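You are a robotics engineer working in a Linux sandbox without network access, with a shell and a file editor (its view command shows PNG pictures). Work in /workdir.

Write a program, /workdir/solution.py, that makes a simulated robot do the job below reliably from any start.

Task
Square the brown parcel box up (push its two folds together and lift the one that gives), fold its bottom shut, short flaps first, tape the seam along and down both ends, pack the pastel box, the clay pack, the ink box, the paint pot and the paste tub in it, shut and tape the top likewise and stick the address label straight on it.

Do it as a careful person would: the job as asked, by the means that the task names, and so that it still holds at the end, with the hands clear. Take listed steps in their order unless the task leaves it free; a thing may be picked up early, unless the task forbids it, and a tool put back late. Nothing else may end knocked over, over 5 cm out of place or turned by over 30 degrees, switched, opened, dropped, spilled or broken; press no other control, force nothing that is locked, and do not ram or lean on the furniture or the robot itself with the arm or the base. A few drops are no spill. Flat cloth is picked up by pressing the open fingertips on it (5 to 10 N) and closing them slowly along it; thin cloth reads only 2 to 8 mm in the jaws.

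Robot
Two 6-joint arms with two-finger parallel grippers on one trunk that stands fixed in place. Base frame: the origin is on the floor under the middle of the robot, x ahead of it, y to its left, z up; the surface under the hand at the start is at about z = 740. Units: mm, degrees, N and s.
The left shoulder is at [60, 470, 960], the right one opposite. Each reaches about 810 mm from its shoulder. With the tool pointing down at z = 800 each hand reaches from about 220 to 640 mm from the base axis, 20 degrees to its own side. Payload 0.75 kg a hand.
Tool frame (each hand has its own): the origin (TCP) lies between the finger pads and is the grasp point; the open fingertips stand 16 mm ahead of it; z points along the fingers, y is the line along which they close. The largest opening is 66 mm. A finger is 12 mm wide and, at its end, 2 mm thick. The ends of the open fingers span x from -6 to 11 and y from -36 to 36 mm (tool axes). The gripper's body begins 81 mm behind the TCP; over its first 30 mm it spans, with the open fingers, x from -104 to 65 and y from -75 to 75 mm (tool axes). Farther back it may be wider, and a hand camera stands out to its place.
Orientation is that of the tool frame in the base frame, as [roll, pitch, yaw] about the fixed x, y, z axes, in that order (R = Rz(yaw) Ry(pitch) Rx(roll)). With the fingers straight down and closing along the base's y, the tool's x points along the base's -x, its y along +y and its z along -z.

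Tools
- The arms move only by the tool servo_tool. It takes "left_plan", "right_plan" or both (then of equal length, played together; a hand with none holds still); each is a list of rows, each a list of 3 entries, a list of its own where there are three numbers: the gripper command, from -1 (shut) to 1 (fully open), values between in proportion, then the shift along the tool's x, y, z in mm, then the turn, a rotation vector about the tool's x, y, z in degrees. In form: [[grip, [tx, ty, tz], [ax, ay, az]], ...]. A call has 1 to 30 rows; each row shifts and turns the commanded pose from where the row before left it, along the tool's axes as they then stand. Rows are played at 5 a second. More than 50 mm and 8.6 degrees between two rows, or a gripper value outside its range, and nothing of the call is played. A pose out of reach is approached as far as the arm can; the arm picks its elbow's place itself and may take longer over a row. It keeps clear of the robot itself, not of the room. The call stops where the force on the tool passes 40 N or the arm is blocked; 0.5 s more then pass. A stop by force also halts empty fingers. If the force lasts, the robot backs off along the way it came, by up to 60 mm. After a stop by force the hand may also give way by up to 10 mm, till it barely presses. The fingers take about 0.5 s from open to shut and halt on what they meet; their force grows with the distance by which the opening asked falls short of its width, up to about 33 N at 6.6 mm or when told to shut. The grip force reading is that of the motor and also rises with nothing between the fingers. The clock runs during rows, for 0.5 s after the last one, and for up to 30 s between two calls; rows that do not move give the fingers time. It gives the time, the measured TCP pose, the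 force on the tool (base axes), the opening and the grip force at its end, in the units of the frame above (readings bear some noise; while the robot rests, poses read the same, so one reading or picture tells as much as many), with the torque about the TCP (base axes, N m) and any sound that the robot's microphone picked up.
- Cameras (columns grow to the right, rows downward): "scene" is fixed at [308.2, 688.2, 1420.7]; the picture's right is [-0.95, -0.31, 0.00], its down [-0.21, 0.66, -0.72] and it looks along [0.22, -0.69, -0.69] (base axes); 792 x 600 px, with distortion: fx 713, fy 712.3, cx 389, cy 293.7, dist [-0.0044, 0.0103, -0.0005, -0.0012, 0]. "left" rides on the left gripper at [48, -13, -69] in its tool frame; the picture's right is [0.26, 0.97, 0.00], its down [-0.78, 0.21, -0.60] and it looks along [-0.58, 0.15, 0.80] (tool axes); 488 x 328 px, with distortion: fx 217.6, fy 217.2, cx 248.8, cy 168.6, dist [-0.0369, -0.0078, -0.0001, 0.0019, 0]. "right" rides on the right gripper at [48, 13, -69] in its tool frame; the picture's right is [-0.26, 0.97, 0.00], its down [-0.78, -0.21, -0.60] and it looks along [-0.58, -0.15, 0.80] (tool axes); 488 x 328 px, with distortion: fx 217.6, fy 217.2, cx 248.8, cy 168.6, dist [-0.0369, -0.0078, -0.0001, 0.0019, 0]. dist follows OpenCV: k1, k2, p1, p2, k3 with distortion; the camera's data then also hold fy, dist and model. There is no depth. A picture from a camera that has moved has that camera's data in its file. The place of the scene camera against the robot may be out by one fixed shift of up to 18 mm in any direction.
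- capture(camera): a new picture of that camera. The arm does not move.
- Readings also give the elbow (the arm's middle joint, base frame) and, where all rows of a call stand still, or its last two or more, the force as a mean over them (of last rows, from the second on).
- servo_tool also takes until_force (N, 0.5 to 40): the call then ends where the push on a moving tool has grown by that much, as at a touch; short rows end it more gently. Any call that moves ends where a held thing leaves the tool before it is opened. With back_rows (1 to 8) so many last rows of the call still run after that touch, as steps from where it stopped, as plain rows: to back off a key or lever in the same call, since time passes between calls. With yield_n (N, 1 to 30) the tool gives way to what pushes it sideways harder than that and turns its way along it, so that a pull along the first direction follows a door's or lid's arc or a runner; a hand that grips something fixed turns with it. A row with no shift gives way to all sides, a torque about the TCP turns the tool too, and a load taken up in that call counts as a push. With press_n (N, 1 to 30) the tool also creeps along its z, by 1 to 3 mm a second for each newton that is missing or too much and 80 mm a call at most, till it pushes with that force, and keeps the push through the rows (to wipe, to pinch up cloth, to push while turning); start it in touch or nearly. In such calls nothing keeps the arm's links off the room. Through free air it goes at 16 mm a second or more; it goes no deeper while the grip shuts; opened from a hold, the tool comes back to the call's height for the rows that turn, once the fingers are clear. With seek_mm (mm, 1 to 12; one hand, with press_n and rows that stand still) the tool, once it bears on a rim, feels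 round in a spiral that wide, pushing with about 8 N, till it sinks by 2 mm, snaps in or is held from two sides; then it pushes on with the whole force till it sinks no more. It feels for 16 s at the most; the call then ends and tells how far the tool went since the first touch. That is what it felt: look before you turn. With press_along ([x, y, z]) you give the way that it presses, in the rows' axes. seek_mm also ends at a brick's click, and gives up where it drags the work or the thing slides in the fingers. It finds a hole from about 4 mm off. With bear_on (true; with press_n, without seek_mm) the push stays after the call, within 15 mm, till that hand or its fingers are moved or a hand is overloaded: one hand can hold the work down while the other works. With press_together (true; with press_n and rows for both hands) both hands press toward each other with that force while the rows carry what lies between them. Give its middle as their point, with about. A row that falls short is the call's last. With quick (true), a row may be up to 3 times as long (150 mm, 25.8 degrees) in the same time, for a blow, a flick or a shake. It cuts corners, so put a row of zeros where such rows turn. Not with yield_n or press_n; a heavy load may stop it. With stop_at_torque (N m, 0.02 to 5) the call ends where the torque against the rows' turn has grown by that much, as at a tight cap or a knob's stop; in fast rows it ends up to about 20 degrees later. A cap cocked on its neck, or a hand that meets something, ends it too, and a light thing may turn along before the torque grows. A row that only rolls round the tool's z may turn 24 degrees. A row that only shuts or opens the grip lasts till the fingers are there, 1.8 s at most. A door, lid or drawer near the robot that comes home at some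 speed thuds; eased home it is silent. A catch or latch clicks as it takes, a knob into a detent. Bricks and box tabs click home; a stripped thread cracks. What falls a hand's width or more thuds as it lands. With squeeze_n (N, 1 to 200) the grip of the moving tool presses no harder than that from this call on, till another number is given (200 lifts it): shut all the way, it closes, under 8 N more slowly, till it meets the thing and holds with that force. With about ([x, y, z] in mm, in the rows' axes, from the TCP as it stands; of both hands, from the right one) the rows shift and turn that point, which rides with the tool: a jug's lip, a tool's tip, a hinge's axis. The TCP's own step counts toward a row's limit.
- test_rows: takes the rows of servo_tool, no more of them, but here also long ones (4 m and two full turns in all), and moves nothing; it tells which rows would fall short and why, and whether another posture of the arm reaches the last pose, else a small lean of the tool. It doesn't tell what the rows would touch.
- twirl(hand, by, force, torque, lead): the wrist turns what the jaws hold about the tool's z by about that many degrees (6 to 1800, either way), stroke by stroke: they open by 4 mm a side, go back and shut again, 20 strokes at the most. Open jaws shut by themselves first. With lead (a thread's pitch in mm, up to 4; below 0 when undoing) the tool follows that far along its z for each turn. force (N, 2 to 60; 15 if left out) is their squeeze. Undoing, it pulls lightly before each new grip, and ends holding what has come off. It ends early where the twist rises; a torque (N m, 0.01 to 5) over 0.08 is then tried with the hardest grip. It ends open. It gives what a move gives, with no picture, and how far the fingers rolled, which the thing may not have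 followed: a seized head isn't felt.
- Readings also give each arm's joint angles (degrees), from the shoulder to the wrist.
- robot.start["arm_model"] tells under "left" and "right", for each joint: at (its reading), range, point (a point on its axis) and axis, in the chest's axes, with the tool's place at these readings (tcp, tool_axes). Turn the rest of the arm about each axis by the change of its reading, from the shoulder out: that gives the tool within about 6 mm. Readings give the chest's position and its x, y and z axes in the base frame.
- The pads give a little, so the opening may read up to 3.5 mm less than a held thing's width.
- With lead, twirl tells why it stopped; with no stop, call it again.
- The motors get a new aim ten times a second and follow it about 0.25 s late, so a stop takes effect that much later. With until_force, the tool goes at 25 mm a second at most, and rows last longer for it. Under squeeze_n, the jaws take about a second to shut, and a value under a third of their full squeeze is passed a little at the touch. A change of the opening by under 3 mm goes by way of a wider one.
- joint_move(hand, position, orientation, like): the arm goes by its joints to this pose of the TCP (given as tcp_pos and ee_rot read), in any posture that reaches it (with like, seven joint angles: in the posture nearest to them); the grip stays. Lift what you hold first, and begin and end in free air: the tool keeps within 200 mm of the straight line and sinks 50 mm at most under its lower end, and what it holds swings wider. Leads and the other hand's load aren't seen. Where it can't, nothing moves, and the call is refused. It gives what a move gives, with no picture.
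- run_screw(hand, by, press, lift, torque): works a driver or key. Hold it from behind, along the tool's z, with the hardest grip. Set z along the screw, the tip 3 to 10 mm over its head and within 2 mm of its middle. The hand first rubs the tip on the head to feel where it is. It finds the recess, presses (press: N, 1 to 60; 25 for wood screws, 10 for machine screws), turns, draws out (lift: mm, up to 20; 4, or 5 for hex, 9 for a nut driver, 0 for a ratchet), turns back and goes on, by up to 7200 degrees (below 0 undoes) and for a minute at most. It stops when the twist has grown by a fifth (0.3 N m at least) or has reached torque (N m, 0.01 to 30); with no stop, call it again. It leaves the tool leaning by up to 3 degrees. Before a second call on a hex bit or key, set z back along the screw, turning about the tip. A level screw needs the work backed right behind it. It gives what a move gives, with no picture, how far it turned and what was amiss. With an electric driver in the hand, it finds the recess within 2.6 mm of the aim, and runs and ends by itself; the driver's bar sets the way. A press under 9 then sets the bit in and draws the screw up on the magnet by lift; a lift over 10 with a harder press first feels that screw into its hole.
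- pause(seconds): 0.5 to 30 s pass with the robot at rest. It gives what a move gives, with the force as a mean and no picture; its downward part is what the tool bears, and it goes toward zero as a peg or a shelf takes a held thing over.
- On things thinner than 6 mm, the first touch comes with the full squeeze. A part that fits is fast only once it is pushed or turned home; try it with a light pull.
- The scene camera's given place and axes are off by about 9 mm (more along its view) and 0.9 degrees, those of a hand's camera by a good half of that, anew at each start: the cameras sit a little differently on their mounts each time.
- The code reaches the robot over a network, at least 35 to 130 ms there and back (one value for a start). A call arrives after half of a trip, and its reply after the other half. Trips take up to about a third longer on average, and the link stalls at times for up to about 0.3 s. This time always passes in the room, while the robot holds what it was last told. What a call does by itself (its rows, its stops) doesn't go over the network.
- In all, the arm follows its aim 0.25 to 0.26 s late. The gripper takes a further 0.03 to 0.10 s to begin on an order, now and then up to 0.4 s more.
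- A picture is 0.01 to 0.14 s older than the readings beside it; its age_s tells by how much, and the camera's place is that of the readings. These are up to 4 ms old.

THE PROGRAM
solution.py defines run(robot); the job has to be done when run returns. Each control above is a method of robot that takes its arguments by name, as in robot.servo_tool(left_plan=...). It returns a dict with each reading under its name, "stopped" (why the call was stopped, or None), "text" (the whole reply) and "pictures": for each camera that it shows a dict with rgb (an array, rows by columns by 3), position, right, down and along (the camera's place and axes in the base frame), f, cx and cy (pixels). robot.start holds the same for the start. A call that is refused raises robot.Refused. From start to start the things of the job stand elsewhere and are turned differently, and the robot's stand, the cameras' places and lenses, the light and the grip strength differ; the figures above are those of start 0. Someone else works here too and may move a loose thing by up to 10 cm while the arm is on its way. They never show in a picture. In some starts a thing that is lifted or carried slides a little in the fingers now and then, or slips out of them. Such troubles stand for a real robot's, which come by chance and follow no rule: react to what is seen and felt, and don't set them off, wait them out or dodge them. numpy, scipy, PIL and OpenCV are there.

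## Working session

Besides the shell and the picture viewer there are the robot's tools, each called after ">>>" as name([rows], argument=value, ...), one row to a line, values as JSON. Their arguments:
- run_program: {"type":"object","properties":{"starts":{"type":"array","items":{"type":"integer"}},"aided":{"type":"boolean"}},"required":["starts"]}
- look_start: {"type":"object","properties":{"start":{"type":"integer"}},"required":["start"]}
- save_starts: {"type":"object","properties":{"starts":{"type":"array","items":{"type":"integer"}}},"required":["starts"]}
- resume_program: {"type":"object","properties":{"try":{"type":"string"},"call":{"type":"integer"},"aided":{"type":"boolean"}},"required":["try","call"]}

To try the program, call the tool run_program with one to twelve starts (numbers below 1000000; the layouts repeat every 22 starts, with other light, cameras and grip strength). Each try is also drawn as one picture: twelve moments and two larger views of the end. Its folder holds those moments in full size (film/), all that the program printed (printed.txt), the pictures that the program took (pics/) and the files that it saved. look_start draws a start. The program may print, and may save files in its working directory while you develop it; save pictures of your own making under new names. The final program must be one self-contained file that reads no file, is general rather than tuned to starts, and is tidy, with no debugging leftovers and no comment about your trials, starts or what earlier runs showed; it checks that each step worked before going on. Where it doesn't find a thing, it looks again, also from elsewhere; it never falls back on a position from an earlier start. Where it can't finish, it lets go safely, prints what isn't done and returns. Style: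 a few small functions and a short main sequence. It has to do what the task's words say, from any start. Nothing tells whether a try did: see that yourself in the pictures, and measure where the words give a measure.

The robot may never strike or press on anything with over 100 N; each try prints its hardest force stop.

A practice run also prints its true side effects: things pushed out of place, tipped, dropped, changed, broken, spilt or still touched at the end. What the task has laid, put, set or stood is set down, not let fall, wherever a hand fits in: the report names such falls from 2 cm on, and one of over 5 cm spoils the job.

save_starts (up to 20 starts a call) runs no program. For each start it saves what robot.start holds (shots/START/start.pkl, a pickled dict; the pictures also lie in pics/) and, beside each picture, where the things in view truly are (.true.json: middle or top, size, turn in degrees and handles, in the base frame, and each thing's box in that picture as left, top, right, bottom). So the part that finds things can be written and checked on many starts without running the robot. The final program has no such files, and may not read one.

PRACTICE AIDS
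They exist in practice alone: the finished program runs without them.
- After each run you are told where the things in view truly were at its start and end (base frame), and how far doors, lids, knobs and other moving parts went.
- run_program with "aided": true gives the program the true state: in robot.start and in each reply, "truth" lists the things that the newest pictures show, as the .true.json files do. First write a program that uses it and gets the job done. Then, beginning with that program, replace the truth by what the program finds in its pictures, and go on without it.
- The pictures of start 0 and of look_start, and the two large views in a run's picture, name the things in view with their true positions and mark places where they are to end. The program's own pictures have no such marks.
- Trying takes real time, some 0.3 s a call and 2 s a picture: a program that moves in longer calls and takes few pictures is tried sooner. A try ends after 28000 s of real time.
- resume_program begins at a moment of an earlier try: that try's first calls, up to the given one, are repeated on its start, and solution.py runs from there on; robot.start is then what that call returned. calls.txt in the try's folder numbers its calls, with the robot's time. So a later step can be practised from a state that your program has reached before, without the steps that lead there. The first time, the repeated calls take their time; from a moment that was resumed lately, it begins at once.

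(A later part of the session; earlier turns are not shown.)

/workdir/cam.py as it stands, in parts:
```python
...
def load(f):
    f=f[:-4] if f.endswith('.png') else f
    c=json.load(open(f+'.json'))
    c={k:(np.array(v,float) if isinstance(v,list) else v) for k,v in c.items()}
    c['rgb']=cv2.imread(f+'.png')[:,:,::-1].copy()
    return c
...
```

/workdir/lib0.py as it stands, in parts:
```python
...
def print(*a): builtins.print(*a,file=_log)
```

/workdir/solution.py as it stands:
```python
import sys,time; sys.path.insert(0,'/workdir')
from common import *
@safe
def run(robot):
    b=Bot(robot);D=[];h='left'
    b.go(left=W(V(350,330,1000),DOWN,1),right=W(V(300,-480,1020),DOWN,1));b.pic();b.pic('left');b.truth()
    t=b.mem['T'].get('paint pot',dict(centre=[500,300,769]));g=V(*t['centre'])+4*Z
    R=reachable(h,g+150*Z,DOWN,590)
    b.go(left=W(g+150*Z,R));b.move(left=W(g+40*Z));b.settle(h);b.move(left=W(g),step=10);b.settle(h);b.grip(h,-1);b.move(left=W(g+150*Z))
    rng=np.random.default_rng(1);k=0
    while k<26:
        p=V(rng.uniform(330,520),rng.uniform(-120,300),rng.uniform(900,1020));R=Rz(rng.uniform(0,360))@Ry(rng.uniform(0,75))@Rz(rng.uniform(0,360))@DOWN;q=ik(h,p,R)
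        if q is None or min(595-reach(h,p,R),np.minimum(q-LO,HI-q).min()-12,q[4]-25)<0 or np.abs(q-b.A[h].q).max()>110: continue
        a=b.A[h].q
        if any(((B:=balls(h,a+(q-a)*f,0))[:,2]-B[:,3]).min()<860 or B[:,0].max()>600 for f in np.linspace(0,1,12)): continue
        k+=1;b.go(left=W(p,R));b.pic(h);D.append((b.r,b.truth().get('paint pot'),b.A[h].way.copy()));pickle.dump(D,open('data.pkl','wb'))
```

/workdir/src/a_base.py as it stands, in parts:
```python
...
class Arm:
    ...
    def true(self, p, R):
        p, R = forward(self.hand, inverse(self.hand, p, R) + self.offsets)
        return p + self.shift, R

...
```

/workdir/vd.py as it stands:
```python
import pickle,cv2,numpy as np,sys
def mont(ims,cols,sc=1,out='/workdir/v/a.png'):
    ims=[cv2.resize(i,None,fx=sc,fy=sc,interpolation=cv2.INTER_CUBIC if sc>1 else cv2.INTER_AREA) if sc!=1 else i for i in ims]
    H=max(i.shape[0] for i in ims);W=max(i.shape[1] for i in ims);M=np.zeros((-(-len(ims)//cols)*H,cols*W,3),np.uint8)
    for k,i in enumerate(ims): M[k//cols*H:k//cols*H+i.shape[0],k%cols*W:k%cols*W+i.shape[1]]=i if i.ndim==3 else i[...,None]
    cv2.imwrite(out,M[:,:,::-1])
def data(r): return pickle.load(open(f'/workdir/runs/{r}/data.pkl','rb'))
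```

View /workdir/start0/pics/000_scene.png

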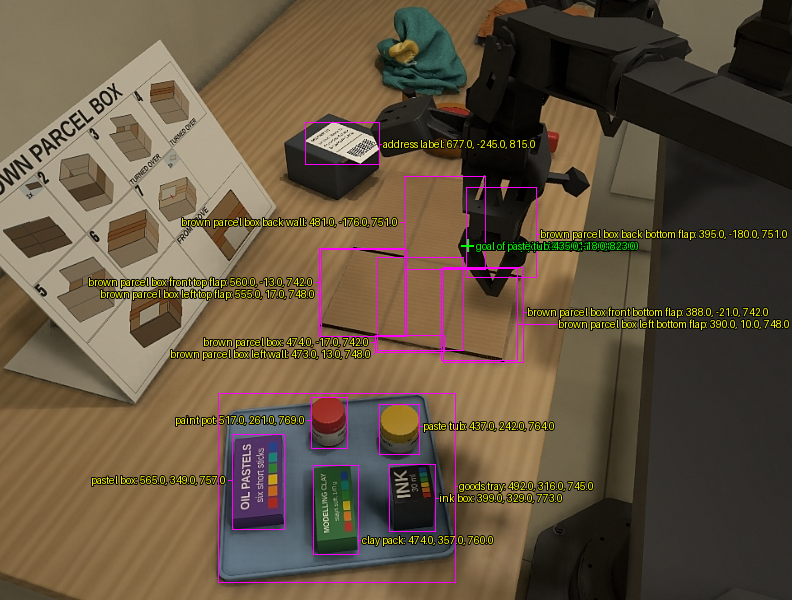

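```bash
cd /workdir; cat lg.sh last.sh d.sh dry.py; sed -n 1,12p lib0.py | cut -c1-200; grep -n "def print" -A5 lib0.py; ls runs/036_start33; for r in 036 037 038 040 043; do echo "== $r"; cat runs/${r}_start33/log.txt | cut -c1-230; done
```

```text
#!/bin/bash
R=${1:-$(/workdir/last.sh)}
cat $R/log.txt | sed 's/ \(bb\|bt\|fb\|ft\|lb\|lt\|rb\|rt\)-\?[01]\b//g; s/ w66//g; s/ w0//g; s/ rw[0-9]*//; s/ t[0-9][0-9]* l:/ l:/' | grep -v 'stopped: touch'
#!/bin/bash
ls -d /workdir/runs/* | sort | tail -1
#!/bin/bash
cd /workdir; python3 dry.py $1 2>&1 | grep -v '^#\|^    ' | awk '!/OUT OF/ || !(n++%8)' | head -${2:-20}
import sys,importlib;sys.path.insert(0,'/workdir')
import lib1,solution
solution.run(lib1.Dry(int(sys.argv[1]) if len(sys.argv)>1 else 33))
import numpy as np, cv2, math, pickle, os
from scipy.spatial.transform import Rotation as Rot
np.set_printoptions(precision=1,suppress=True,linewidth=160)
def rv(v): return Rot.from_rotvec(np.radians(v)).as_matrix()
def Rz(a): return rv([0,0,a])
def Ry(a): return rv([0,a,0])
def Rx(a): return rv([a,0,0])
def logd(R): return np.degrees(Rot.from_matrix(R).as_rotvec())
def V(*a): return np.array(a,float)
def unit(v): v=np.asarray(v,float); return v/np.linalg.norm(v)
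DOWN=np.diag([-1.,1,-1])
def frame(z,y=None,x=None):
114:def print(*a): builtins.print(*a,file=_log)
calls.txt
film
film.png
log.txt
pics
printed.txt
solution.py
state.pkl
== 036
--- 19 24 2.5 -1.1 0.6
#7 down t11 l:[457 100 756] e[0 0 7] F[-10 11 14] w0 r:[455 -319 758] e[-2 1 5] F[-13 -6 18] w0 | box[465 -25 742] y-90 t0 lb0 lt0 lw2 rb-0 rt-0 rw2
#12 touch t18 l:[457 99 756] e[0 -1 7] F[-8 7 12] w0 r:[457 -301 760] e[0 0 0] F[-4 -1 2] w0 | box[466 -19 742] y-90 t0 lb0 lt0 lw2 rb-0 rt-0 rw2
#13 sq t19 l:[461 97 756] e[4 -4 7] F[-5 13 13] w0 r:[458 -299 761] e[1 2 1] F[-3 -9 2] w0 | box[468 -20 742] y-91 t0 lb0 lt0 lw2 rb-0 rt-0 rw2
#14 up6 t20 l:[461 97 756] e[4 -4 7] F[-4 19 15] w0 r:[459 -298 774] e[2 2 3] F[1 -17 -3] w0 | box[469 -20 742] y-91 t0 lb0 lt0 lw6 rb-0 rt-0 rw6
#15 up11 t21 l:[461 97 756] e[4 -4 7] F[-2 16 13] w0 r:[462 -296 792] e[5 2 6] F[1 -12 -1] w0 | box[470 -20 742] y-90 t0 lb0 lt0 lw13 rb-0 rt-0 rw13
#16 up18 t23 l:[461 96 756] e[4 -4 7] F[-4 10 17] w0 r:[460 -291 808] e[3 2 4] F[1 -8 -3] w0 | box[469 -21 742] y-91 t0 lb0 lt0 lw19 rb-0 rt-0 rw19
#17 up28 t24 l:[461 96 756] e[4 -4 7] F[-1 3 11] w0 r:[461 -286 833] e[4 -4 3] F[0 -5 -2] w0 | box[469 -21 748] y-90 t3 lb0 lt0 lw21 rb-0 rt-0 rw21
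#18 up40 t26 l:[461 96 756] e[4 -4 7] F[-2 2 11] w0 r:[462 -268 861] e[5 -5 3] F[0 -4 -2] w0 | box[469 -22 746] y-90 t2 fb-0 lb0 lt0 lw34 rb-0 rt-0 rw34
#19 up52 t28 l:[461 96 756] e[4 -4 7] F[0 1 9] w0 r:[460 -242 885] e[3 -3 4] F[1 -2 -3] w0 | box[469 -22 744] y-91 t1 bb0 lb0 lt0 lw49 rb-0 rt-0 rw49
#20 up62 t30 l:[461 96 756] e[4 -4 7] F[-1 0 8] w0 r:[461 -218 904] e[4 -2 8] F[-1 -4 -1] w0 | box[468 -23 745] y-91 t1 bb0 lb0 lt0 lw59 rb-0 rt-0 rw59
#22 back t32 l:[461 96 756] e[4 -4 7] F[-3 4 7] w0 r:[459 -273 876] e[2 2 6] F[6 2 -1] w0 | box[468 -22 742] y-91 t0 fb0 ft0 lb0 lt0 lw13 rb-0 rw13
#23 back t34 l:[461 96 756] e[4 -5 7] F[-3 3 8] w0 r:[458 -324 881] e[1 2 4] F[5 0 -2] w0 | box[468 -22 742] y-91 t0 fb0 ft0 lb0 lt0 lw13 rw13
#24 rel t36 l:[459 145 912] e[2 0 5] F[1 -1 -2] w0 r:[457 -325 981] e[0 1 4] F[-1 0 -3] w0 | box[468 -22 742] y-91 t0 bb0 fb0 lb0 lt0 lw13 rw13
#25 rest t39 l:[459 145 914] e[2 0 7] F[2 -1 -3] w0 r:[458 -325 983] e[1 1 6] F[0 1 -2] w0 | box[468 -22 742] y-91 t0 fb0 ft0 lb0 lt0 lw13 rw13
== 037
  WARN #27 {'left fast': (0, 8)}
  WARN #31 {'left table': (-1, 10)}
#31 pin t49 l:[349 -83 762] e[2 -7 12] F[-3 7 14] w0 r:[454 -316 771] e[-1 -1 -1] F[0 0 0] w0 | box[477 -25 742] y-90 t0 bb-0 fb-0 lb0 rb-0 rt-0 rw12
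#33 touch t50 l:[349 -84 762] e[2 -7 12] F[-4 5 14] w0 r:[456 -300 773] e[1 5 2] F[-4 -6 3] w0 | box[476 -24 742] y-89 t0 bb-0 fb-0 lb0 rb-0 rt-0 rw12
#34 up25 t52 l:[350 -84 762] e[2 -7 12] F[-2 4 12] w0 r:[458 -289 807] e[2 5 4] F[0 -2 -3] w0 | box[476 -23 742] y-89 t0 bb-0 fb-0 lb0 rb-0 rt-0 rw24
#35 up40 t53 l:[350 -84 762] e[3 -7 12] F[-2 3 11] w0 r:[457 -268 841] e[2 3 3] F[-1 -2 -2] w0 | box[476 -23 742] y-89 t0 bb-0 fb-0 lb0 rb-0 rt-0 rw38
#36 up60 t55 l:[351 -84 762] e[3 -7 12] F[-2 2 12] w0 r:[458 -226 879] e[2 2 5] F[0 -2 -4] w0 | box[476 -21 742] y-89 t0 bb-0 bt0 fb-0 lb0 rb-0 rt-0 rw58
#37 up80 t57 l:[351 -84 762] e[4 -7 13] F[-1 3 12] w0 r:[461 -179 898] e[4 -2 6] F[-6 -6 1] w0 | box[476 -19 742] y-88 t0 bb5 bt0 fb-0 lb0 rb-0 rt-0 rw76
#38 up100 t59 l:[351 -84 762] e[3 -7 13] F[-3 3 11] w0 r:[463 -125 902] e[5 -2 8] F[-5 -5 1] w0 | box[477 -19 742] y-88 t0 bb8 bt0 fb-0 lb0 rb-0 rt-0 rw96
#39 up112 t60 l:[351 -84 762] e[3 -7 13] F[-2 3 11] w0 r:[462 -93 897] e[3 1 10] F[-5 -4 0] w0 | box[477 -19 742] y-88 t0 bb3 bt0 fb-0 ft0 rb-0 rt-0 rw109
#40 back t63 l:[352 -84 762] e[4 -8 13] F[0 1 11] w0 r:[458 -227 879] e[1 2 5] F[6 2 -1] w0 | box[477 -19 742] y-88 t0 bb3 fb-0 lb0 rb-0 rt-0 rw108
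#41 up118 t66 l:[352 -84 762] e[4 -8 13] F[-2 1 11] w0 r:[460 -79 890] e[1 2 9] F[-5 -6 0] w0 | box[477 -19 742] y-88 t0 bb2 bt0 fb-0 ft0 rb-0 rt-0 rw115
#42 back t68 l:[352 -85 762] e[4 -8 13] F[-1 1 9] w0 r:[458 -226 880] e[2 2 6] F[6 2 -2] w0 | box[477 -19 742] y-88 t0 bb2 fb-0 lb0 rb-0 rt-0 rw110
#43 up124 t72 l:[352 -85 762] e[4 -8 13] F[0 1 11] w0 r:[460 -66 884] e[1 2 10] F[-5 -5 -1] w0 | box[477 -19 742] y-88 t0 bb2 bt0 fb-0 ft0 rb-0 rt-0 rw121
#44 back t75 l:[352 -85 762] e[4 -8 13] F[-1 1 11] w0 r:[458 -227 880] e[1 1 6] F[6 2 -1] w0 | box[477 -19 742] y-88 t0 bb2 fb-0 lb0 rb-0 rt-0 rw110
#45 wait t80 l:[352 -85 762] e[4 -8 13] F[0 1 12] w0 r:[457 -228 880] e[1 1 6] F[4 1 -2] w0 | box[477 -19 742] y-88 t0 bb2 fb-0 lb0 rb-0 rt-0 rw110
  WARN #46 {'left table': (-1, 0)}
#46 rel t83 l:[302 -58 822] e[2 -2 6] F[2 -6 -3] w0 r:[456 -294 978] e[1 0 6] F[1 1 -3] w0 | box[477 -19 742] y-88 t0 bb2 fb0 lb0 lw58 rb-0 rt-0 rw58
== 038
#52 in t93 l:[332 248 936] e[2 -2 6] F[3 -1 -2] w66 r:[384 -103 891] e[0 3 9] F[-2 -3 3] w66 | box[477 -18 742] y-88 t0 bb2 bt0 fb0 lb0 lw58 rb-0 rt-0 rw58
#56 grip t96 l:[332 249 937] e[2 -1 7] F[3 -1 -3] w66 r:[385 -103 910] e[0 3 10] F[0 2 -1] w3 | box[469 -19 754] y-88 t7 bb-9 bt0 fb0 lb0 lw58 rb-0 rt0 rw58
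#57 lift t97 l:[332 249 937] e[2 -1 7] F[3 -1 -3] w66 r:[374 -105 958] e[0 1 8] F[0 2 -3] w2 | box[426 -47 785] y-88 t19 bb-0 bt0 fb0 lb0 lw68 rb-0 rw68
#58 0.33 t100 l:[332 249 937] e[2 -1 7] F[3 -1 -3] w66 r:[384 -110 1036] e[-2 -1 6] F[1 0 -4] w2 | box[394 -8 877] y-117 t49 bb-0 bt0 fb0 lb0 lw72 rb-0 rw72
{'name': 'brown parcel box', 'centre': [394.0, -8.0, 877.0], 'size': [220.0, 91.0, 4.0], 'yaw': -117.0, 'tilt': 49, 'foot_top_z': [811.0, 942.0]}
#59 0.66 t103 l:[332 250 937] e[2 0 7] F[2 0 -2] w66 r:[386 -128 1044] e[-1 -2 5] F[0 0 -4] w2 | box[395 26 931] y-151 t80 bb-1 bt0 fb0 lb0 lw72 rb-0 rw72
{'name': 'brown parcel box', 'centre': [395.0, 26.0, 931.0], 'size': [220.0, 91.0, 4.0], 'yaw': -151.0, 'tilt': 80, 'foot_top_z': [856.0, 1007.0]}
#60 1 t106 l:[331 250 937] e[1 0 7] F[2 0 -1] w66 r:[386 -139 1005] e[-3 -1 8] F[1 1 1] w2 | box[436 37 948] y180 t107 bb-2 bt0 fb0 lb0 lw70 rb-0 rw70
{'name': 'brown parcel box', 'centre': [436.0, 37.0, 948.0], 'size': [220.0, 91.0, 4.0], 'yaw': 180.0, 'tilt': 107, 'foot_top_z': [902.0, 994.0]}
#63 down t108 l:[331 250 937] e[1 0 7] F[2 0 -1] w66 r:[387 -124 971] e[-1 1 8] F[-4 -5 0] w2 | box[440 31 872] y180 t92 bb-2 bt0 fb0 lb0 lt0 lw70 rb-0 rt0 rw70
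{'name': 'brown parcel box', 'centre': [440.0, 31.0, 872.0], 'size': [220.0, 91.0, 4.0], 'yaw': 180.0, 'tilt': 92, 'foot_top_z': [826.0, 918.0]}
#64 open t110 l:[331 250 937] e[1 0 7] F[2 0 0] w66 r:[387 -123 971] e[-1 1 8] F[-1 -1 -1] w53 | box[440 35 866] y179 t90 bb-1 bt0 fb0 lb0 lt0 lw70 rb-0 rt0 rw70
#66 out t111 l:[331 250 937] e[1 0 7] F[2 1 -1] w66 r:[377 -131 1039] e[1 -1 8] F[0 1 -2] w53 | box[440 35 866] y179 t90 bb-1 bt0 fb0 ft1 lb0 lw70 rb-0 rt0 rw70
{'name': 'brown parcel box', 'centre': [440.0, 35.0, 866.0], 'size': [220.0, 91.0, 4.0], 'yaw': 179.0, 'tilt': 90, 'foot_top_z': [821.0, 912.0]}
== 040
#68 in t121 l:[359 33 966] e[0 0 4] F[1 -3 2] w53 r:[383 -131 970] e[1 -3 11] F[2 2 0] w2 | box[438 27 874] y179 t93 bb-4 bt0 fb0 ft1 lb0 lw70 rb-0 rw70
#69 grip t122 l:[358 32 965] e[-2 -1 3] F[-2 3 0] w3 r:[382 -130 970] e[-1 -2 11] F[2 2 0] w2 | box[436 28 871] y-180 t92 bb-5 bt1 fb-8 ft1 lb0 lw69 rb-0 rw69
#70 up t123 l:[340 61 991] e[-7 -3 2] F[3 -9 0] w2 r:[369 -103 998] e[-2 1 8] F[-4 -3 -1] w2 | box[419 56 898] y-180 t91 bb-6 bt1 fb-9 ft1 lb0 lw71 rb-0 rw71
#72 sh135 t127 l:[268 48 992] e[4 3 3] F[-1 4 -2] w2 r:[450 -84 998] e[-4 2 8] F[-7 -6 -1] w2 | box[346 46 898] y-178 t92 bb-5 bt1 fb-9 lb0 lw127 rb-0 rt0 rw127
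#73 90 t129 l:[316 67 994] e[-4 -2 5] F[-3 3 -4] w2 r:[394 -107 998] e[-4 2 8] F[5 7 1] w2 | box[394 61 899] y180 t92 bb-6 bt1 fb-10 ft1 lb0 lw89 rb-0 rw89
#74 open t130 l:[316 67 994] e[-4 -3 5] F[-1 -1 0] w53 r:[395 -109 997] e[-3 0 8] F[4 4 -1] w2 | box[411 58 900] y180 t92 bb-5 bt1 fb-1 lb0 lw84 rb-1 rt0 rw84
#75 rest t134 l:[316 67 994] e[-4 -3 5] F[0 0 0] w53 r:[395 -110 998] e[-3 0 8] F[4 4 0] w2 | box[411 57 900] y180 t92 bb-5 bt1 fb-1 lb0 lw84 rb-1 rt0 rw84
#76 rest t155 l:[316 67 994] e[-4 -2 4] F[0 1 -1] w53 r:[394 -111 999] e[-4 -2 10] F[2 2 -2] w2 | box[412 56 901] y180 t92 bb-5 bt1 fb-1 lb0 lw84 rb-1 rt0 rw84
#79 sh148 t158 l:[253 34 992] e[1 2 3] F[-3 8 0] w3 r:[470 -79 997] e[4 -7 8] F[-4 -9 -3] w2 | box[347 34 896] y-177 t91 bb-5 bt1 fb-7 lb0 lw135 rb-5 rt0 rw135
#80 90 t160 l:[315 66 994] e[-5 -4 5] F[-4 2 0] w2 r:[396 -107 999] e[-2 2 10] F[5 6 2] w2 | box[409 59 898] y-180 t91 bb-6 bt1 fb-9 lb0 lw84 rb-2 rt0 rw84
#81 open t162 l:[315 65 994] e[-5 -4 5] F[1 -1 1] w53 r:[396 -109 998] e[-2 1 9] F[4 5 0] w2 | box[410 59 901] y180 t92 bb-5 bt1 fb-1 lb0 lw84 rb-2 rt0 rw84
#82 rest t166 l:[315 65 994] e[-5 -4 4] F[1 -1 0] w53 r:[396 -109 998] e[-2 0 9] F[3 3 -1] w2 | box[410 58 901] y180 t92 bb-5 bt1 fb-1 lb0 lw84 rb-2 rt0 rw84
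#83 rest t186 l:[316 66 994] e[-4 -4 4] F[0 1 0] w53 r:[396 -110 1000] e[-2 -1 11] F[1 1 -1] w2 | box[410 57 903] y180 t92 bb-5 bt1 fb-1 lb0 lw84 rb-2 rt0 rw84
#86 sh160 t191 l:[254 23 993] e[9 7 3] F[-2 10 0] w3 r:[480 -67 998] e[6 -10 8] F[-6 -10 -3] w4 | box[345 33 899] y-171 t91 bb-4 bt1 fb-7 lb0 lw135 rb-6 rt0 rw135
#87 90 t194 l:[314 67 994] e[-6 -3 4] F[-4 2 0] w3 r:[395 -106 998] e[-3 3 8] F[6 8 1] w2 | box[407 61 899] y180 t92 bb-5 bt1 fb-10 lb0 lw85 rb-2 rt0 rw85
#88 open t196 l:[314 67 994] e[-6 -3 4] F[-1 1 -1] w53 r:[396 -108 997] e[-2 1 8] F[5 5 0] w2 | box[406 59 899] y179 t92 bb-5 bt1 fb-1 lb0 lw85 rb-2 rt0 rw85
#89 rest t200 l:[314 66 994] e[-6 -3 5] F[0 0 0] w53 r:[396 -109 997] e[-2 1 8] F[4 4 -1] w2 | box[406 59 899] y179 t92 bb-5 bt1 fb-1 lb0 lw85 rb-2 rt0 rw85
#90 rest t220 l:[314 66 994] e[-6 -3 5] F[1 0 1] w53 r:[396 -110 999] e[-2 -1 9] F[1 1 -2] w2 | box[407 58 901] y180 t92 bb-5 bt1 fb-1 lb0 lw85 rb-1 rt0 rw85
#93 sh170 t225 l:[252 12 993] e[10 9 4] F[-2 11 -1] w4 r:[485 -53 998] e[8 -10 9] F[-6 -11 -3] w5 | box[341 31 898] y-166 t90 bb-4 bt1 fb-6 lb0 lw135 rb-7 rt0 rw135
#94 90 t228 l:[316 66 997] e[-4 -4 7] F[-4 2 -2] w2 r:[396 -107 996] e[-2 2 7] F[6 7 0] w2 | box[408 61 902] y-180 t93 bb-4 bt1 fb-12 lb0 lw84 rb-1 rt0 rw84
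#95 open t230 l:[321 69 997] e[1 -1 7] F[2 1 3] w52 r:[400 -113 995] e[2 -4 5] F[2 -1 -3] w3 | box[413 55 908] y-175 t96 bb1 bt1 fb-10 ft1 lb0 lw79 rb-1 rw79
#96 rest t234 l:[321 69 997] e[1 -1 7] F[1 1 2] w52 r:[400 -114 995] e[2 -4 6] F[2 -1 -3] w3 | box[414 54 909] y-175 t96 bb1 bt1 fb-10 ft1 lb0 lw79 rb-1 rw79
#97 rest t254 l:[321 69 997] e[1 0 8] F[2 2 3] w52 r:[400 -114 997] e[2 -5 7] F[1 -2 -4] w3 | box[415 54 910] y-176 t96 bb1 bt1 fb-10 ft1 lb0 lw79 rb-0 rw79
== 043
#87 down t172 l:[318 199 1058] e[-2 -1 8] F[2 -2 2] w53 r:[342 -125 1051] e[-1 -1 8] F[0 1 -3] w53 | box[478 -2 866] y141 t90 bb-1 bt-0 fb-1 ft1 lb0 lt0 lw83 rb-2 rt0 rw83
[419.2 -59.5 740. ] [ 77.7 -62.9  -0. ]
#89 at t177 l:[307 28 982] e[-1 0 7] F[0 -2 2] w0 r:[524 -152 983] e[0 1 9] F[10 3 0] w0 | box[478 -2 866] y141 t90 bb-1 bt-0 fb-1 lb0 lt0 lw83 rb-2 rt0 rw83
#90 0 t178 l:[323 16 982] e[-1 0 7] F[-3 5 -1] w0 r:[510 -140 983] e[1 0 9] F[9 2 1] w0 | box[478 -2 866] y141 t90 bb-1 bt-0 fb-1 lb1 lt0 lw83 rb1 rt0 rw83
#91 10 t180 l:[335 8 983] e[3 -1 8] F[-4 6 0] w0 r:[494 -126 986] e[-7 8 12] F[9 2 0] w0 | box[486 2 866] y153 t90 bb-2 bt-0 fb-2 lb11 lt0 lw68 rb11 rt0 rw68
#92 20 t181 l:[345 5 980] e[6 2 8] F[-3 6 0] w0 r:[480 -114 982] e[-13 13 10] F[9 3 0] w0 | box[495 5 866] y170 t90 bb-1 bt-0 fb-1 lb4 lt0 lw46 rb4 rt0 rw46
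#93 35 t182 l:[354 -4 971] e[4 2 5] F[-3 6 0] w0 r:[472 -109 972] e[-11 9 6] F[8 4 1] w0 | box[496 -4 866] y176 t90 bb-1 bt-0 fb-1 lb1 lt0 lw36 rb3 rt0 rw36
#94 50 t183 l:[362 -12 961] e[2 1 4] F[-3 5 0] w0 r:[464 -103 960] e[-10 8 4] F[7 3 -1] w0 | box[496 10 866] y-173 t90 bb-0 bt-0 fb-1 lb1 lt0 lw35 rb2 rt0 rw35
#95 70 t184 l:[367 -20 942] e[-1 1 2] F[-3 6 0] w0 r:[462 -103 942] e[-3 1 3] F[6 1 0] w0 | box[496 44 866] y-161 t90 bb-0 bt-0 fb-1 ft0 lb1 lw45 rb2 rt0 rw45
#96 90 t185 l:[368 -22 921] e[-3 1 1] F[0 -1 2] w0 r:[461 -105 920] e[-1 -4 1] F[1 0 2] w0 | box[499 48 866] y-161 t90 bb-0 bt-1 fb-1 ft1 lb1 lw48 rb2 rt0 rw48
#97 110 t187 l:[370 -26 921] e[0 -5 20] F[1 -1 17] w0 r:[467 -112 900] e[4 -9 0] F[0 0 2] w0 | box[500 44 866] y-161 t90 bb-0 bt3 fb-1 lb1 lt0 lw48 rb1 rt0 rw48
#98 125 t188 l:[355 -15 895] e[-6 0 5] F[3 -6 2] w0 r:[481 -122 890] e[9 -12 1] F[-3 -2 1] w0 | box[491 50 866] y-163 t90 bb0 bt1 fb-1 ft-1 lb1 lw56 rb1 rt0 rw56
#99 140 t189 l:[345 -9 888] e[-7 -1 6] F[2 -6 1] w0 r:[492 -133 883] e[12 -16 2] F[-3 -2 0] w0 | box[490 50 866] y-164 t90 bb0 bt1 fb-1 lb1 lt0 lw56 rb1 rt0 rw56
#100 155 t190 l:[336 0 879] e[-7 1 1] F[3 -6 -1] w0 r:[504 -142 880] e[15 -18 3] F[-6 -2 0] w0 | box[490 50 866] y-164 t90 bb0 bt1 fb-1 lb1 lt0 lw56 rb1 rt0 rw56
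#101 170 t191 l:[327 6 876] e[-8 -1 3] F[2 -6 -1] w0 r:[514 -150 877] e[16 -19 4] F[-4 -1 1] w0 | box[490 50 866] y-164 t90 bb0 bt1 fb-1 lb1 lt0 lw56 rb1 rt0 rw56
#105 short t196 l:[358 -14 966] e[-1 -1 9] F[2 -5 0] w0 r:[474 -112 967] e[0 -1 11] F[2 0 -2] w0 | box[498 61 866] y-165 t90 bb1 bt1 fb-1 ft-0 lb1 lt0 lw61 rb1 rt0 rw61
```

```bash
cd /workdir; python - <<'E'
import json
for t in json.load(open('shots/33/pics/000_scene.true.json')) if isinstance(json.load(open('shots/33/pics/000_scene.true.json')),list) else json.load(open('shots/33/pics/000_scene.true.json')).get('things'):
    print({k:v for k,v in t.items() if k!='box'})
E
for r in 075 076; do cat runs/${r}_start33/solution.py | tail -12 | cut -c1-250; done; cat runs/076_start33/log.txt | cut -c1-200
```

```text
{'name': 'brown parcel box', 'centre': [465.0, -25.0, 742.0], 'size': [220.0, 91.0, 4.0], 'yaw': -90.0, 'tilt': 0, 'foot_top_z': [740.0, 743.0]}
{'name': 'pastel box', 'centre': [524.0, 411.0, 757.0], 'size': [100.0, 52.0, 22.0], 'yaw': 19.0, 'tilt': 0, 'foot_top_z': [746.0, 768.0]}
{'name': 'brown parcel box inside', 'top': [425.0, -25.0, 823.0], 'size': [208.0, 148.0], 'yaw': -90.0}
{'name': 'clay pack', 'centre': [508.0, 320.0, 760.0], 'size': [85.0, 40.0, 28.0], 'yaw': 19.0, 'tilt': 0, 'foot_top_z': [746.0, 774.0]}
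{'name': 'ink box', 'centre': [529.0, 243.0, 773.0], 'size': [42.0, 42.0, 55.0], 'yaw': 19.0, 'tilt': 0, 'foot_top_z': [746.0, 801.0]}
{'name': 'paint pot', 'centre': [607.0, 355.0, 769.0], 'size': [40.0, 40.0, 46.0], 'yaw': 109.0, 'tilt': 0, 'foot_top_z': [746.0, 792.0]}
{'name': 'paste tub', 'centre': [619.0, 274.0, 764.0], 'size': [46.0, 46.0, 36.0], 'yaw': 109.0, 'tilt': 0, 'foot_top_z': [746.0, 782.0]}
{'name': 'address label', 'centre': [679.0, -180.0, 815.0], 'size': [76.0, 114.0, 0.0], 'yaw': -90.0, 'tilt': 0, 'foot_top_z': [814.0, 816.0]}
{'name': 'goods tray', 'centre': [550.0, 335.0, 745.0], 'size': [210.0, 240.0, 11.0], 'yaw': 19.0, 'tilt': 0, 'foot_top_z': [740.0, 751.0]}
{'name': 'brown parcel box front bottom flap', 'centre': [379.0, -25.0, 742.0], 'handles': [[346.0, 11.0, 742.0]], 'moves': 'turns', 'axis': [0.0, 1.0, 0.0], 'pivot': [419.0, -25.0, 742.0], 'now': 0.0, 'shut_open': [90.0, 0.0]}
{'name': 'brown parcel box left bottom flap', 'centre': [383.0, 5.0, 748.0], 'handles': [[350.0, -21.0, 749.0]], 'moves': 'turns', 'axis': [0.0, -1.0, 0.03], 'pivot': [423.0, 5.0, 748.0], 'now': 0.0, 'shut_open': [90.0, 0.0]}
{'name': 'brown parcel box back bottom flap', 'centre': [379.0, -185.0, 751.0], 'handles': [[346.0, -221.0, 751.0]], 'moves': 'turns', 'axis': [0.0, -1.0, 0.0], 'pivot': [419.0, -185.0, 751.0], 'now': 0.0, 'shut_open': [90.0, 0.0]}
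{'name': 'brown parcel box right bottom flap', 'centre': [383.0, -215.0, 745.0], 'handles': [[350.0, -189.0, 744.0]], 'moves': 'turns', 'axis': [0.0, 1.0, -0.03], 'pivot': [423.0, -215.0, 745.0], 'now': -0.0, 'shut_open': [90.0, 0.0]}
{'name': 'brown parcel box left wall', 'centre': [465.0, 5.0, 748.0], 'moves': 'turns', 'axis': [-1.0, 0.0, 0.0], 'pivot': [465.0, -75.0, 749.0], 'now': 2.0, 'shut_open': [90.0, 0.0]}
{'name': 'brown parcel box back wall', 'centre': [465.0, -185.0, 751.0], 'moves': 'turns', 'axis': [-1.0, 0.0, 0.0], 'pivot': [465.0, -295.0, 749.0], 'now': 178.0, 'shut_open': [90.0, 0.0]}
{'name': 'brown parcel box right wall', 'centre': [465.0, -215.0, 745.0], 'moves': 'turns', 'axis': [-1.0, 0.0, 0.0], 'pivot': [465.0, -135.0, 743.0], 'now': 2.0, 'shut_open': [90.0, 0.0]}
import sys,time; sys.path.insert(0,'/workdir')
from common import *
@safe
def run(robot):
    b=Bot(robot,('074_start33',463));b.mem['H']=95
    S,P=upright(b,(397,-22,-32));print(P(0,0,0))
    tape(b,S,P,91)
    b.go(left=W(P(-230,20,160),lean(S,-45,0,0),1));b.pic('left')
from common import *
@safe
def run(robot):
    b=Bot(robot,('075_start33',529));b.mem['H']=95
    S,P=upright(b,(400,-27,-32));print(P(0,0,0))
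    b.go(left=W(V(400,250,1000),DOWN))
    return_gun(b)
    b.go(left=look('left',V(640,120,930),V(830,60,830),12));b.pic('left')
    b.go(left=W(V(400,250,1000),DOWN))
    b.go(right=look('right',V(540,-200,980),V(650,-180,815),15));b.pic('right')
    b.go(right=look('right',V(560,-330,870),V(650,-180,800),15));b.pic('right');b.pic()
    print(b.truth().get('address label'),b.truth().get('label feeder'))
[401.7 -27.3 740. ]
#534 down t865 r:[461 -393 769] e[3 4 2] F[1 0 1] w22 | box[445 42 787] y-32 t90 bt90 ft90 lt90 lw90 rt90 rw90
#537 returned t868 r:[431 -394 926] e[3 3 2] F[1 1 -3] w66 | box[445 42 787] y-32 t90 bt90 ft90 lt90 lw90 rt90 rw90
{'name': 'red tape gun', 'centre': [516.0, -378.0, 769.0], 'size': [307.0, 125.0, 58.0], 'yaw': 0.0, 'tilt': 0, 'foot_top_z': [740.0, 798.0], 'handles': [[423.0, -395.0, 769.0]]}
{'name': 'address label', 'centre': [679.0, -180.0, 815.0], 'size': [76.0, 114.0, 0.0], 'yaw': -90.0, 'tilt': 0, 'foot_top_z': [814.0, 816.0]} {'name': 'label feeder', 'centre': [705.0, -180.0, 777.0]
```

```bash
cd /workdir; cat mont.py; ls runs/076_start33/pics runs/075_start33/pics | head -70; cat runs/075_start33/log.txt | cut -c1-190
```

```text
import sys,cv2,numpy as np,glob,os
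# mont.py out cols scale files...
out,cols,sc=sys.argv[1],int(sys.argv[2]),float(sys.argv[3])
ims=[]
for f in sys.argv[4:]:
    crop=None
    if ':' in f: f,c=f.split(':'); crop=[int(x) for x in c.split(',')]
    im=cv2.imread(f)
    if crop: im=im[crop[1]:crop[3],crop[0]:crop[2]]
    im=cv2.resize(im,None,fx=sc,fy=sc,interpolation=cv2.INTER_CUBIC if sc>1 else cv2.INTER_AREA)
    cv2.putText(im,os.path.basename(f)[:-4],(4,14),0,0.5,(0,255,255),1)
    ims.append(im)
H=max(i.shape[0] for i in ims);W=max(i.shape[1] for i in ims)
rows=-(-len(ims)//cols)
M=np.zeros((rows*H,cols*W,3),np.uint8)
for k,i in enumerate(ims): M[k//cols*H:k//cols*H+i.shape[0],k%cols*W:k%cols*W+i.shape[1]]=i
cv2.imwrite(out,M)
runs/075_start33/pics:
539_right.json
539_right.png
542_scene.json
542_scene.png
544_scene.json
544_scene.png
545_left.json
545_left.png
547_scene.json
547_scene.png
548_left.json
548_left.png
554_scene.json
554_scene.png
563_scene.json
563_scene.png
564_left.json
564_left.png
570_scene.json
570_scene.png
571_left.json
571_left.png
579_scene.json
579_scene.png
583_scene.json
583_scene.png
586_scene.json
586_scene.png
589_scene.json
589_scene.png
595_scene.json
595_scene.png
601_scene.json
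601_scene.png
603_scene.json
603_scene.png
605_left.json
605_left.png

runs/076_start33/pics:
609_left.json
609_left.png
613_scene.json
613_scene.png
617_scene.json
617_scene.png
619_left.json
619_left.png
622_right.json
622_right.png
624_right.json
624_right.png
625_scene.json
625_scene.png
[397.7 -21.3 740. ]
#466 near roller [135.   2.  35.] true [136.   1.  25.] off [0. 0. 0.] tilt 91 w 22.3 box [441.0, 48.0, 787.0] -32.0
   RO [207.4 -28.   14.5] 48
#469 near roller [142.   1.  28.] true [140.   0.  29.] off [-1. -1. -3.] tilt 90 w 22.3 box [441.0, 48.0, 787.0] -32.0
   RO [206.2 -30.7  15.5] 48
#472 near roller [141.   2.  24.] true [139.   2.  24.] off [-1. -2. -5.] tilt 90 w 22.3 box [441.0, 48.0, 787.0] -32.0
#475 at roller [129.  -4. -47.] true [138.  -4. -50.] off [-9. -0. -4.] tilt 90 w 22.3 box [441.0, 48.0, 787.0] -32.0
  #476 heard: rip
#476 wall roller [117.   7. -38.] true [139.   9. -45.] off [ 0. -4. -8.] tilt 91 w 22.3 box [441.0, 48.0, 787.0] -32.0
#477 wall roller [111.   3. -44.] true [134.   3. -52.] off [ 0. -6. -9.] tilt 91 w 23.3 box [441.0, 48.0, 787.0] -32.0
  #479 heard: rip
#479 up roller [111.  -0. -36.] true [132.   0. -43.] off [ 0. -6. -8.] tilt 91 w 23.3 box [441.0, 48.0, 787.0] -32.0
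  #480 heard: rip
#480 up roller [110.  -2. -24.] true [131.  -0. -30.] off [ 0. -5. -7.] tilt 91 w 23.4 box [441.0, 48.0, 787.0] -32.0
#481 -12 roller [110.  -7. -17.] true [124.  -6. -20.] off [ 0. -5. -7.] tilt 90 w 23.4 box [441.0, 48.0, 787.0] -32.0
#482 -8 roller [110.  -8. -13.] true [123.  -7. -16.] off [ 0. -5. -7.] tilt 90 w 23.4 box [441.0, 48.0, 787.0] -32.0
#483 -4 roller [110.  -7.  -8.] true [124.  -6. -11.] off [ 0. -5. -7.] tilt 90 w 23.4 box [441.0, 48.0, 787.0] -32.0
#484 0 roller [103.  -4.   0.] true [117.  -5.  -3.] off [ 0. -5. -7.] tilt 90 w 23.3 box [441.0, 48.0, 787.0] -32.0
#485 4 roller [101.  -3.   6.] true [115.  -4.   2.] off [ 0. -5. -7.] tilt 90 w 23.1 box [441.0, 48.0, 787.0] -32.0
#486 8 roller [82. -1.  8.] true [95. -2.  1.] off [ 0. -5. -7.] tilt 90 w 21.9 box [441.0, 48.0, 787.0] -32.0
  #489 heard: rip
#489 landed roller [80.  2.  2.] true [95.  2. -5.] off [ 0. -5. -7.] tilt 91 w 21.9 box [441.0, 48.0, 787.0] -32.0
#490 top roller [ 90. -12.   3.] true [ 99. -13.  -2.] off [-2.  2.  0.] tilt 88 w 21.9 box [441.0, 48.0, 787.0] -32.0
#491 top roller [81. -7.  3.] true [83. -8.  0.] off [-6.  6.  0.] tilt 88 w 21.9 box [441.0, 48.0, 787.0] -32.0
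  #492 heard: rip, rip
#492 top roller [59. -1.  3.] true [52. -4.  4.] off [-7.  7.  0.] tilt 88 w 21.9 box [441.0, 48.0, 787.0] -32.0
#493 top roller [43. -0.  4.] true [32. -2.  5.] off [-7.  7.  0.] tilt 88 w 21.9 box [441.0, 48.0, 787.0] -32.0
  #496 heard: rip
  #499 heard: rip
#499 top roller [4. 1. 4.] true [-17.  -2.   8.] off [-5.  6.  0.] tilt 88 w 21.9 box [442.0, 47.0, 787.0] -32.0
  #500 heard: rip
#500 top roller [-23.  -1.   3.] true [-43.  -4.   8.] off [-4.  6.  0.] tilt 88 w 21.9 box [442.0, 47.0, 787.0] -32.0
  #501 heard: rip
#501 top roller [-54.  -1.   3.] true [-73.  -4.   8.] off [-3.  7.  0.] tilt 88 w 21.9 box [442.0, 47.0, 787.0] -32.0
  #502 heard: rip
#502 top roller [-80.   1.   3.] true [-101.   -1.    8.] off [-3.  7.  0.] tilt 88 w 21.9 box [442.0, 47.0, 787.0] -32.0
  #504 heard: rip
#504 -88 roller [-98.  -1.   3.] true [-126.   -3.   10.] off [-3.  7.  0.] tilt 88 w 21.9 box [442.0, 47.0, 787.0] -32.0
#505 -96 roller [-100.   -0.    3.] true [-128.   -0.   10.] off [-3.  7.  0.] tilt 89 w 21.9 box [442.0, 47.0, 787.0] -32.0
#506 -104 roller [-114.   -2.   -2.] true [-141.   -3.    5.] off [-3.  7.  0.] tilt 88 w 21.9 box [442.0, 47.0, 787.0] -32.0
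#510 turned roller [-119.    7.    9.] true [-256.   12.   -9.] off [0. 0. 0.] tilt 93 w 21.9 box [443.0, 46.0, 787.0] -32.0
#513 round roller [-120.    4.  -17.] true [-266.    9.  -41.] off [ -2.  -7. -12.] tilt 93 w 21.9 box [443.0, 46.0, 787.0] -32.0
#514 at roller [-116.    0.  -27.] true [-261.    4.  -49.] off [  2.  -7. -10.] tilt 93 w 21.9 box [443.0, 46.0, 787.0] -32.0
#515 wall roller [-112.    1.  -14.] true [-259.    8.  -41.] off [  0.  -7. -15.] tilt 94 w 22.3 box [443.0, 46.0, 787.0] -32.0
  #516 heard: rip, rip
#516 wall roller [-109.    0.  -19.] true [-258.    8.  -48.] off [  0.  -8. -18.] tilt 94 w 22.6 box [443.0, 46.0, 787.0] -32.0
#517 wall roller [-107.    2.  -29.] true [-257.    9.  -59.] off [  0.  -9. -20.] tilt 95 w 22.4 box [443.0, 46.0, 787.0] -32.0
  #518 heard: rip, snap, rip
#518 wall roller [-107.    2.  -44.] true [-256.   10.  -74.] off [  0. -10. -20.] tilt 95 w 22.4 box [443.0, 46.0, 787.0] -32.0
  #520 heard: rip
#520 50 roller [-102.    0.  -48.] true [-240.    5.  -70.] off [  0. -10. -19.] tilt 94 w 23.1 box [443.0, 46.0, 787.0] -32.0
  #521 heard: snap
#521 44 roller [-103.   -0.  -49.] true [-225.    2.  -62.] off [  0. -10. -18.] tilt 93 w 23.1 box [443.0, 46.0, 787.0] -32.0
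#527 free roller [   4. -150.   72.] true [   1. -152.   68.] off [0. 0. 0.] tilt 90 w 21.9 box [445.0, 42.0, 787.0] -32.0
```

View /workdir/runs/079_start33/film.png

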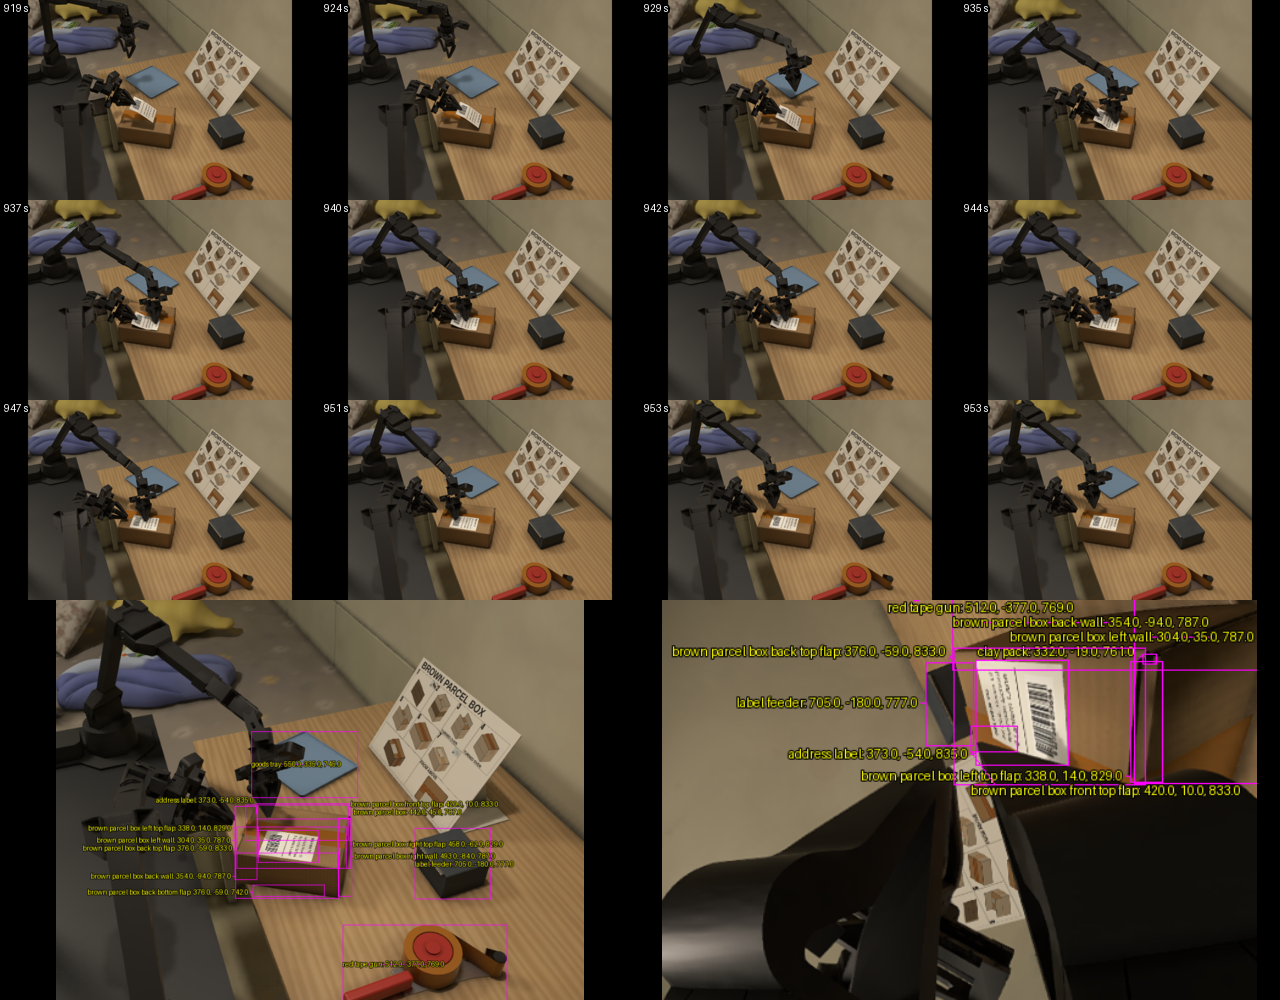

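```bash
cd /workdir; cat runs/080_start0/solution.py | cut -c1-260; cat tab.py | head -20; python - <<'E'
import json,numpy as np
for n in range(22):
    T={t['name'].replace('brown parcel ',''):t for c in ('scene','left','right') for t in (lambda d:d if isinstance(d,list) else d['things'])(json.load(open(f'shots/{n}/pics/000_{c}.true.json')))}
    g=lambda k:(T[k]['centre'][:2],T[k]['yaw']) if k in T else None
    cam=json.load(open(f'shots/{n}/pics/000_scene.json'))
    print(n,g('box'),T.get('box left wall',{}).get('now'),'gun',g('red tape gun'),'tray',g('goods tray'),'lab',g('address label'),np.round(cam['position']))
E
```

```text
import sys,time; sys.path.insert(0,'/workdir')
from common import *
@safe
def run(robot):
    b=Bot(robot);D=[];t0=time.time()
    def pic(c,tag):
        p=b.pic(c);b.truth()
        if b.robot.real: D.append(dict(tag=tag,cam=c,pic=p,r=b.r,T=dict(b.mem['T'])));pickle.dump(D,open('data.pkl','wb'))
    park={'left':W(V(300,480,1020),DOWN,1),'right':W(V(300,-480,1020),DOWN,1)}
    b.go(**park);pic('scene','clear')
    box=V(450,-110,740);tray=V(500,320,760);gun=V(500,-400,760);lab=V(660,-230,815)
    for h,L in(('left',[((430,0,1080),box,0),((330,100,1030),box,1),((480,20,1020),box,0),((350,0,1060),box,2),((480,300,1020),tray,0),((400,250,980),tray,2)]),('right',[((430,-150,1080),box,0),((330,-250,1030),box,1),((520,-150,1020),box,0),((350,-100,1060),b
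        for i,(e,t,k) in enumerate(L):
            C=looks(h,e,t)
            if not C: print('none',h,i);continue
            c=[max(C,key=lambda c:c[3][5]*0+c[0]+c[3][4]*-.1),min(C,key=lambda c:abs(c[3][5]-60)),min(C,key=lambda c:abs(c[3][5]+40))][k]
            print(h,i,c[3].round());b.go(**{h:W(c[1],c[2],1)});b.pause(.5);pic(h,f'{h}{i}')
        b.go(**{h:park[h]})
    print(b.mem['T'].get('red tape gun'),time.time()-t0,t0)
import json,pickle,numpy as np
T={}
for i in range(40):
    d={}
    for c in('scene','left','right'):
        for t in json.load(open(f'shots/{i}/pics/000_{c}.true.json'))['things']: d[t['name']]=t
    T[i]=d
names=set()
for d in T.values(): names|=set(d)
print(sorted(names))
for i,d in T.items():
    s=pickle.load(open(f'shots/{i}/start.pkl','rb'))
    o=f'{i:2d} '
    for n in ['brown parcel box','goods tray','address label','tape gun']:
        if n in d: o+=f"{n[:5]} {[int(x) for x in d[n]['centre']]} {int(d[n]['yaw'])} "
    o+=f" cam {s['pictures']['scene']['position'].round().astype(int)} f{s['pictures']['scene']['f']:.0f} ch{s['chest position']}"
    print(o)
for n in sorted(names):
    for i,d in T.items():
        if n in d and n not in T[0]: print(i,d[n]); break
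0 ([474.0, -17.0], -87.0) 2.0 gun None tray ([492.0, 316.0], -66.0) lab ([677.0, -245.0], -107.0) [ 308.  688. 1421.]
1 ([467.0, 56.0], -96.0) 2.0 gun None tray None lab ([705.0, -191.0], -78.0) [-203.  832. 2132.]
2 ([465.0, -75.0], -90.0) 2.0 gun None tray None lab ([679.0, -230.0], -90.0) [ -66. -882. 2121.]
3 ([399.0, -77.0], -96.0) 2.0 gun None tray ([418.0, 286.0], 79.0) lab ([617.0, -337.0], -100.0) [  -2.  965. 1535.]
4 ([496.0, -61.0], -79.0) 2.0 gun None tray None lab ([715.0, -209.0], -94.0) [ 180.  848. 1627.]
5 ([470.0, -33.0], -109.0) 2.0 gun None tray ([471.0, 345.0], -46.0) lab ([682.0, -229.0], -84.0) [ -39.  717. 1787.]
6 ([465.0, -75.0], -90.0) 2.0 gun None tray ([441.0, 330.0], 63.0) lab ([679.0, -230.0], -90.0) [  90. 1003. 1607.]
7 ([480.0, -32.0], -86.0) 2.0 gun None tray ([587.0, 270.0], -121.0) lab ([721.0, -197.0], -86.0) [ 164. -603. 1388.]
8 ([492.0, 20.0], -81.0) 2.0 gun None tray None lab ([692.0, -167.0], -68.0) [ 335.  704. 1540.]
9 ([412.0, -66.0], -73.0) 2.0 gun None tray ([543.0, 312.0], -116.0) lab ([691.0, -213.0], -101.0) [ 152. -782. 1770.]
10 ([430.0, -58.0], -95.0) 2.0 gun None tray ([462.0, 274.0], -106.0) lab ([679.0, -230.0], -90.0) [ 301. -563. 1492.]
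11 ([465.0, -25.0], -90.0) 2.0 gun None tray ([550.0, 335.0], 19.0) lab ([679.0, -180.0], -90.0) [ 336. -522. 1495.]
12 None 2.0 gun None tray None lab ([682.0, -255.0], -83.0) [ 211. -328. 1735.]
13 ([465.0, -25.0], -90.0) 2.0 gun None tray ([520.0, 290.0], 123.0) lab ([679.0, -180.0], -90.0) [  91. -823. 1600.]
14 ([465.0, 25.0], -90.0) 2.0 gun None tray ([592.0, 300.0], 114.0) lab ([679.0, -130.0], -90.0) [ 214.  979. 1638.]
15 None 2.0 gun None tray None lab ([684.0, -272.0], -108.0) [ 389. -739. 1358.]
16 ([465.0, -25.0], -90.0) 2.0 gun None tray ([405.0, 301.0], 172.0) lab ([679.0, -180.0], -90.0) [ 126.  745. 1321.]
17 None 2.0 gun None tray ([437.0, 284.0], -80.0) lab ([623.0, -315.0], -120.0) [ 407. -543. 1554.]
18 ([451.0, -59.0], -93.0) 2.0 gun None tray ([552.0, 282.0], -120.0) lab ([694.0, -255.0], -102.0) [ 439. -603. 1468.]
19 ([502.0, -69.0], -89.0) 2.0 gun None tray ([521.0, 322.0], 121.0) lab ([679.0, -230.0], -90.0) [ 212. -534. 1477.]
20 ([456.0, 25.0], -101.0) 2.0 gun None tray ([432.0, 307.0], 18.0) lab ([687.0, -177.0], -62.0) [ -77.  846. 2227.]
21 None 2.0 gun None tray ([521.0, 331.0], 53.0) lab ([688.0, -206.0], -88.0) [ 250. -507. 1471.]
```

```bash
cd /workdir; python - <<'E'
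from vd import *
ims=[]
for r in ('080_start0','080_start9'):
    D=data(r)
    ims+=[D[i]['pic']['rgb'] for i in (1,2,3,4,7,8,9,10,11,12,13,5)]
mont(ims,6,.55)
E
```

```text
(no output)
```

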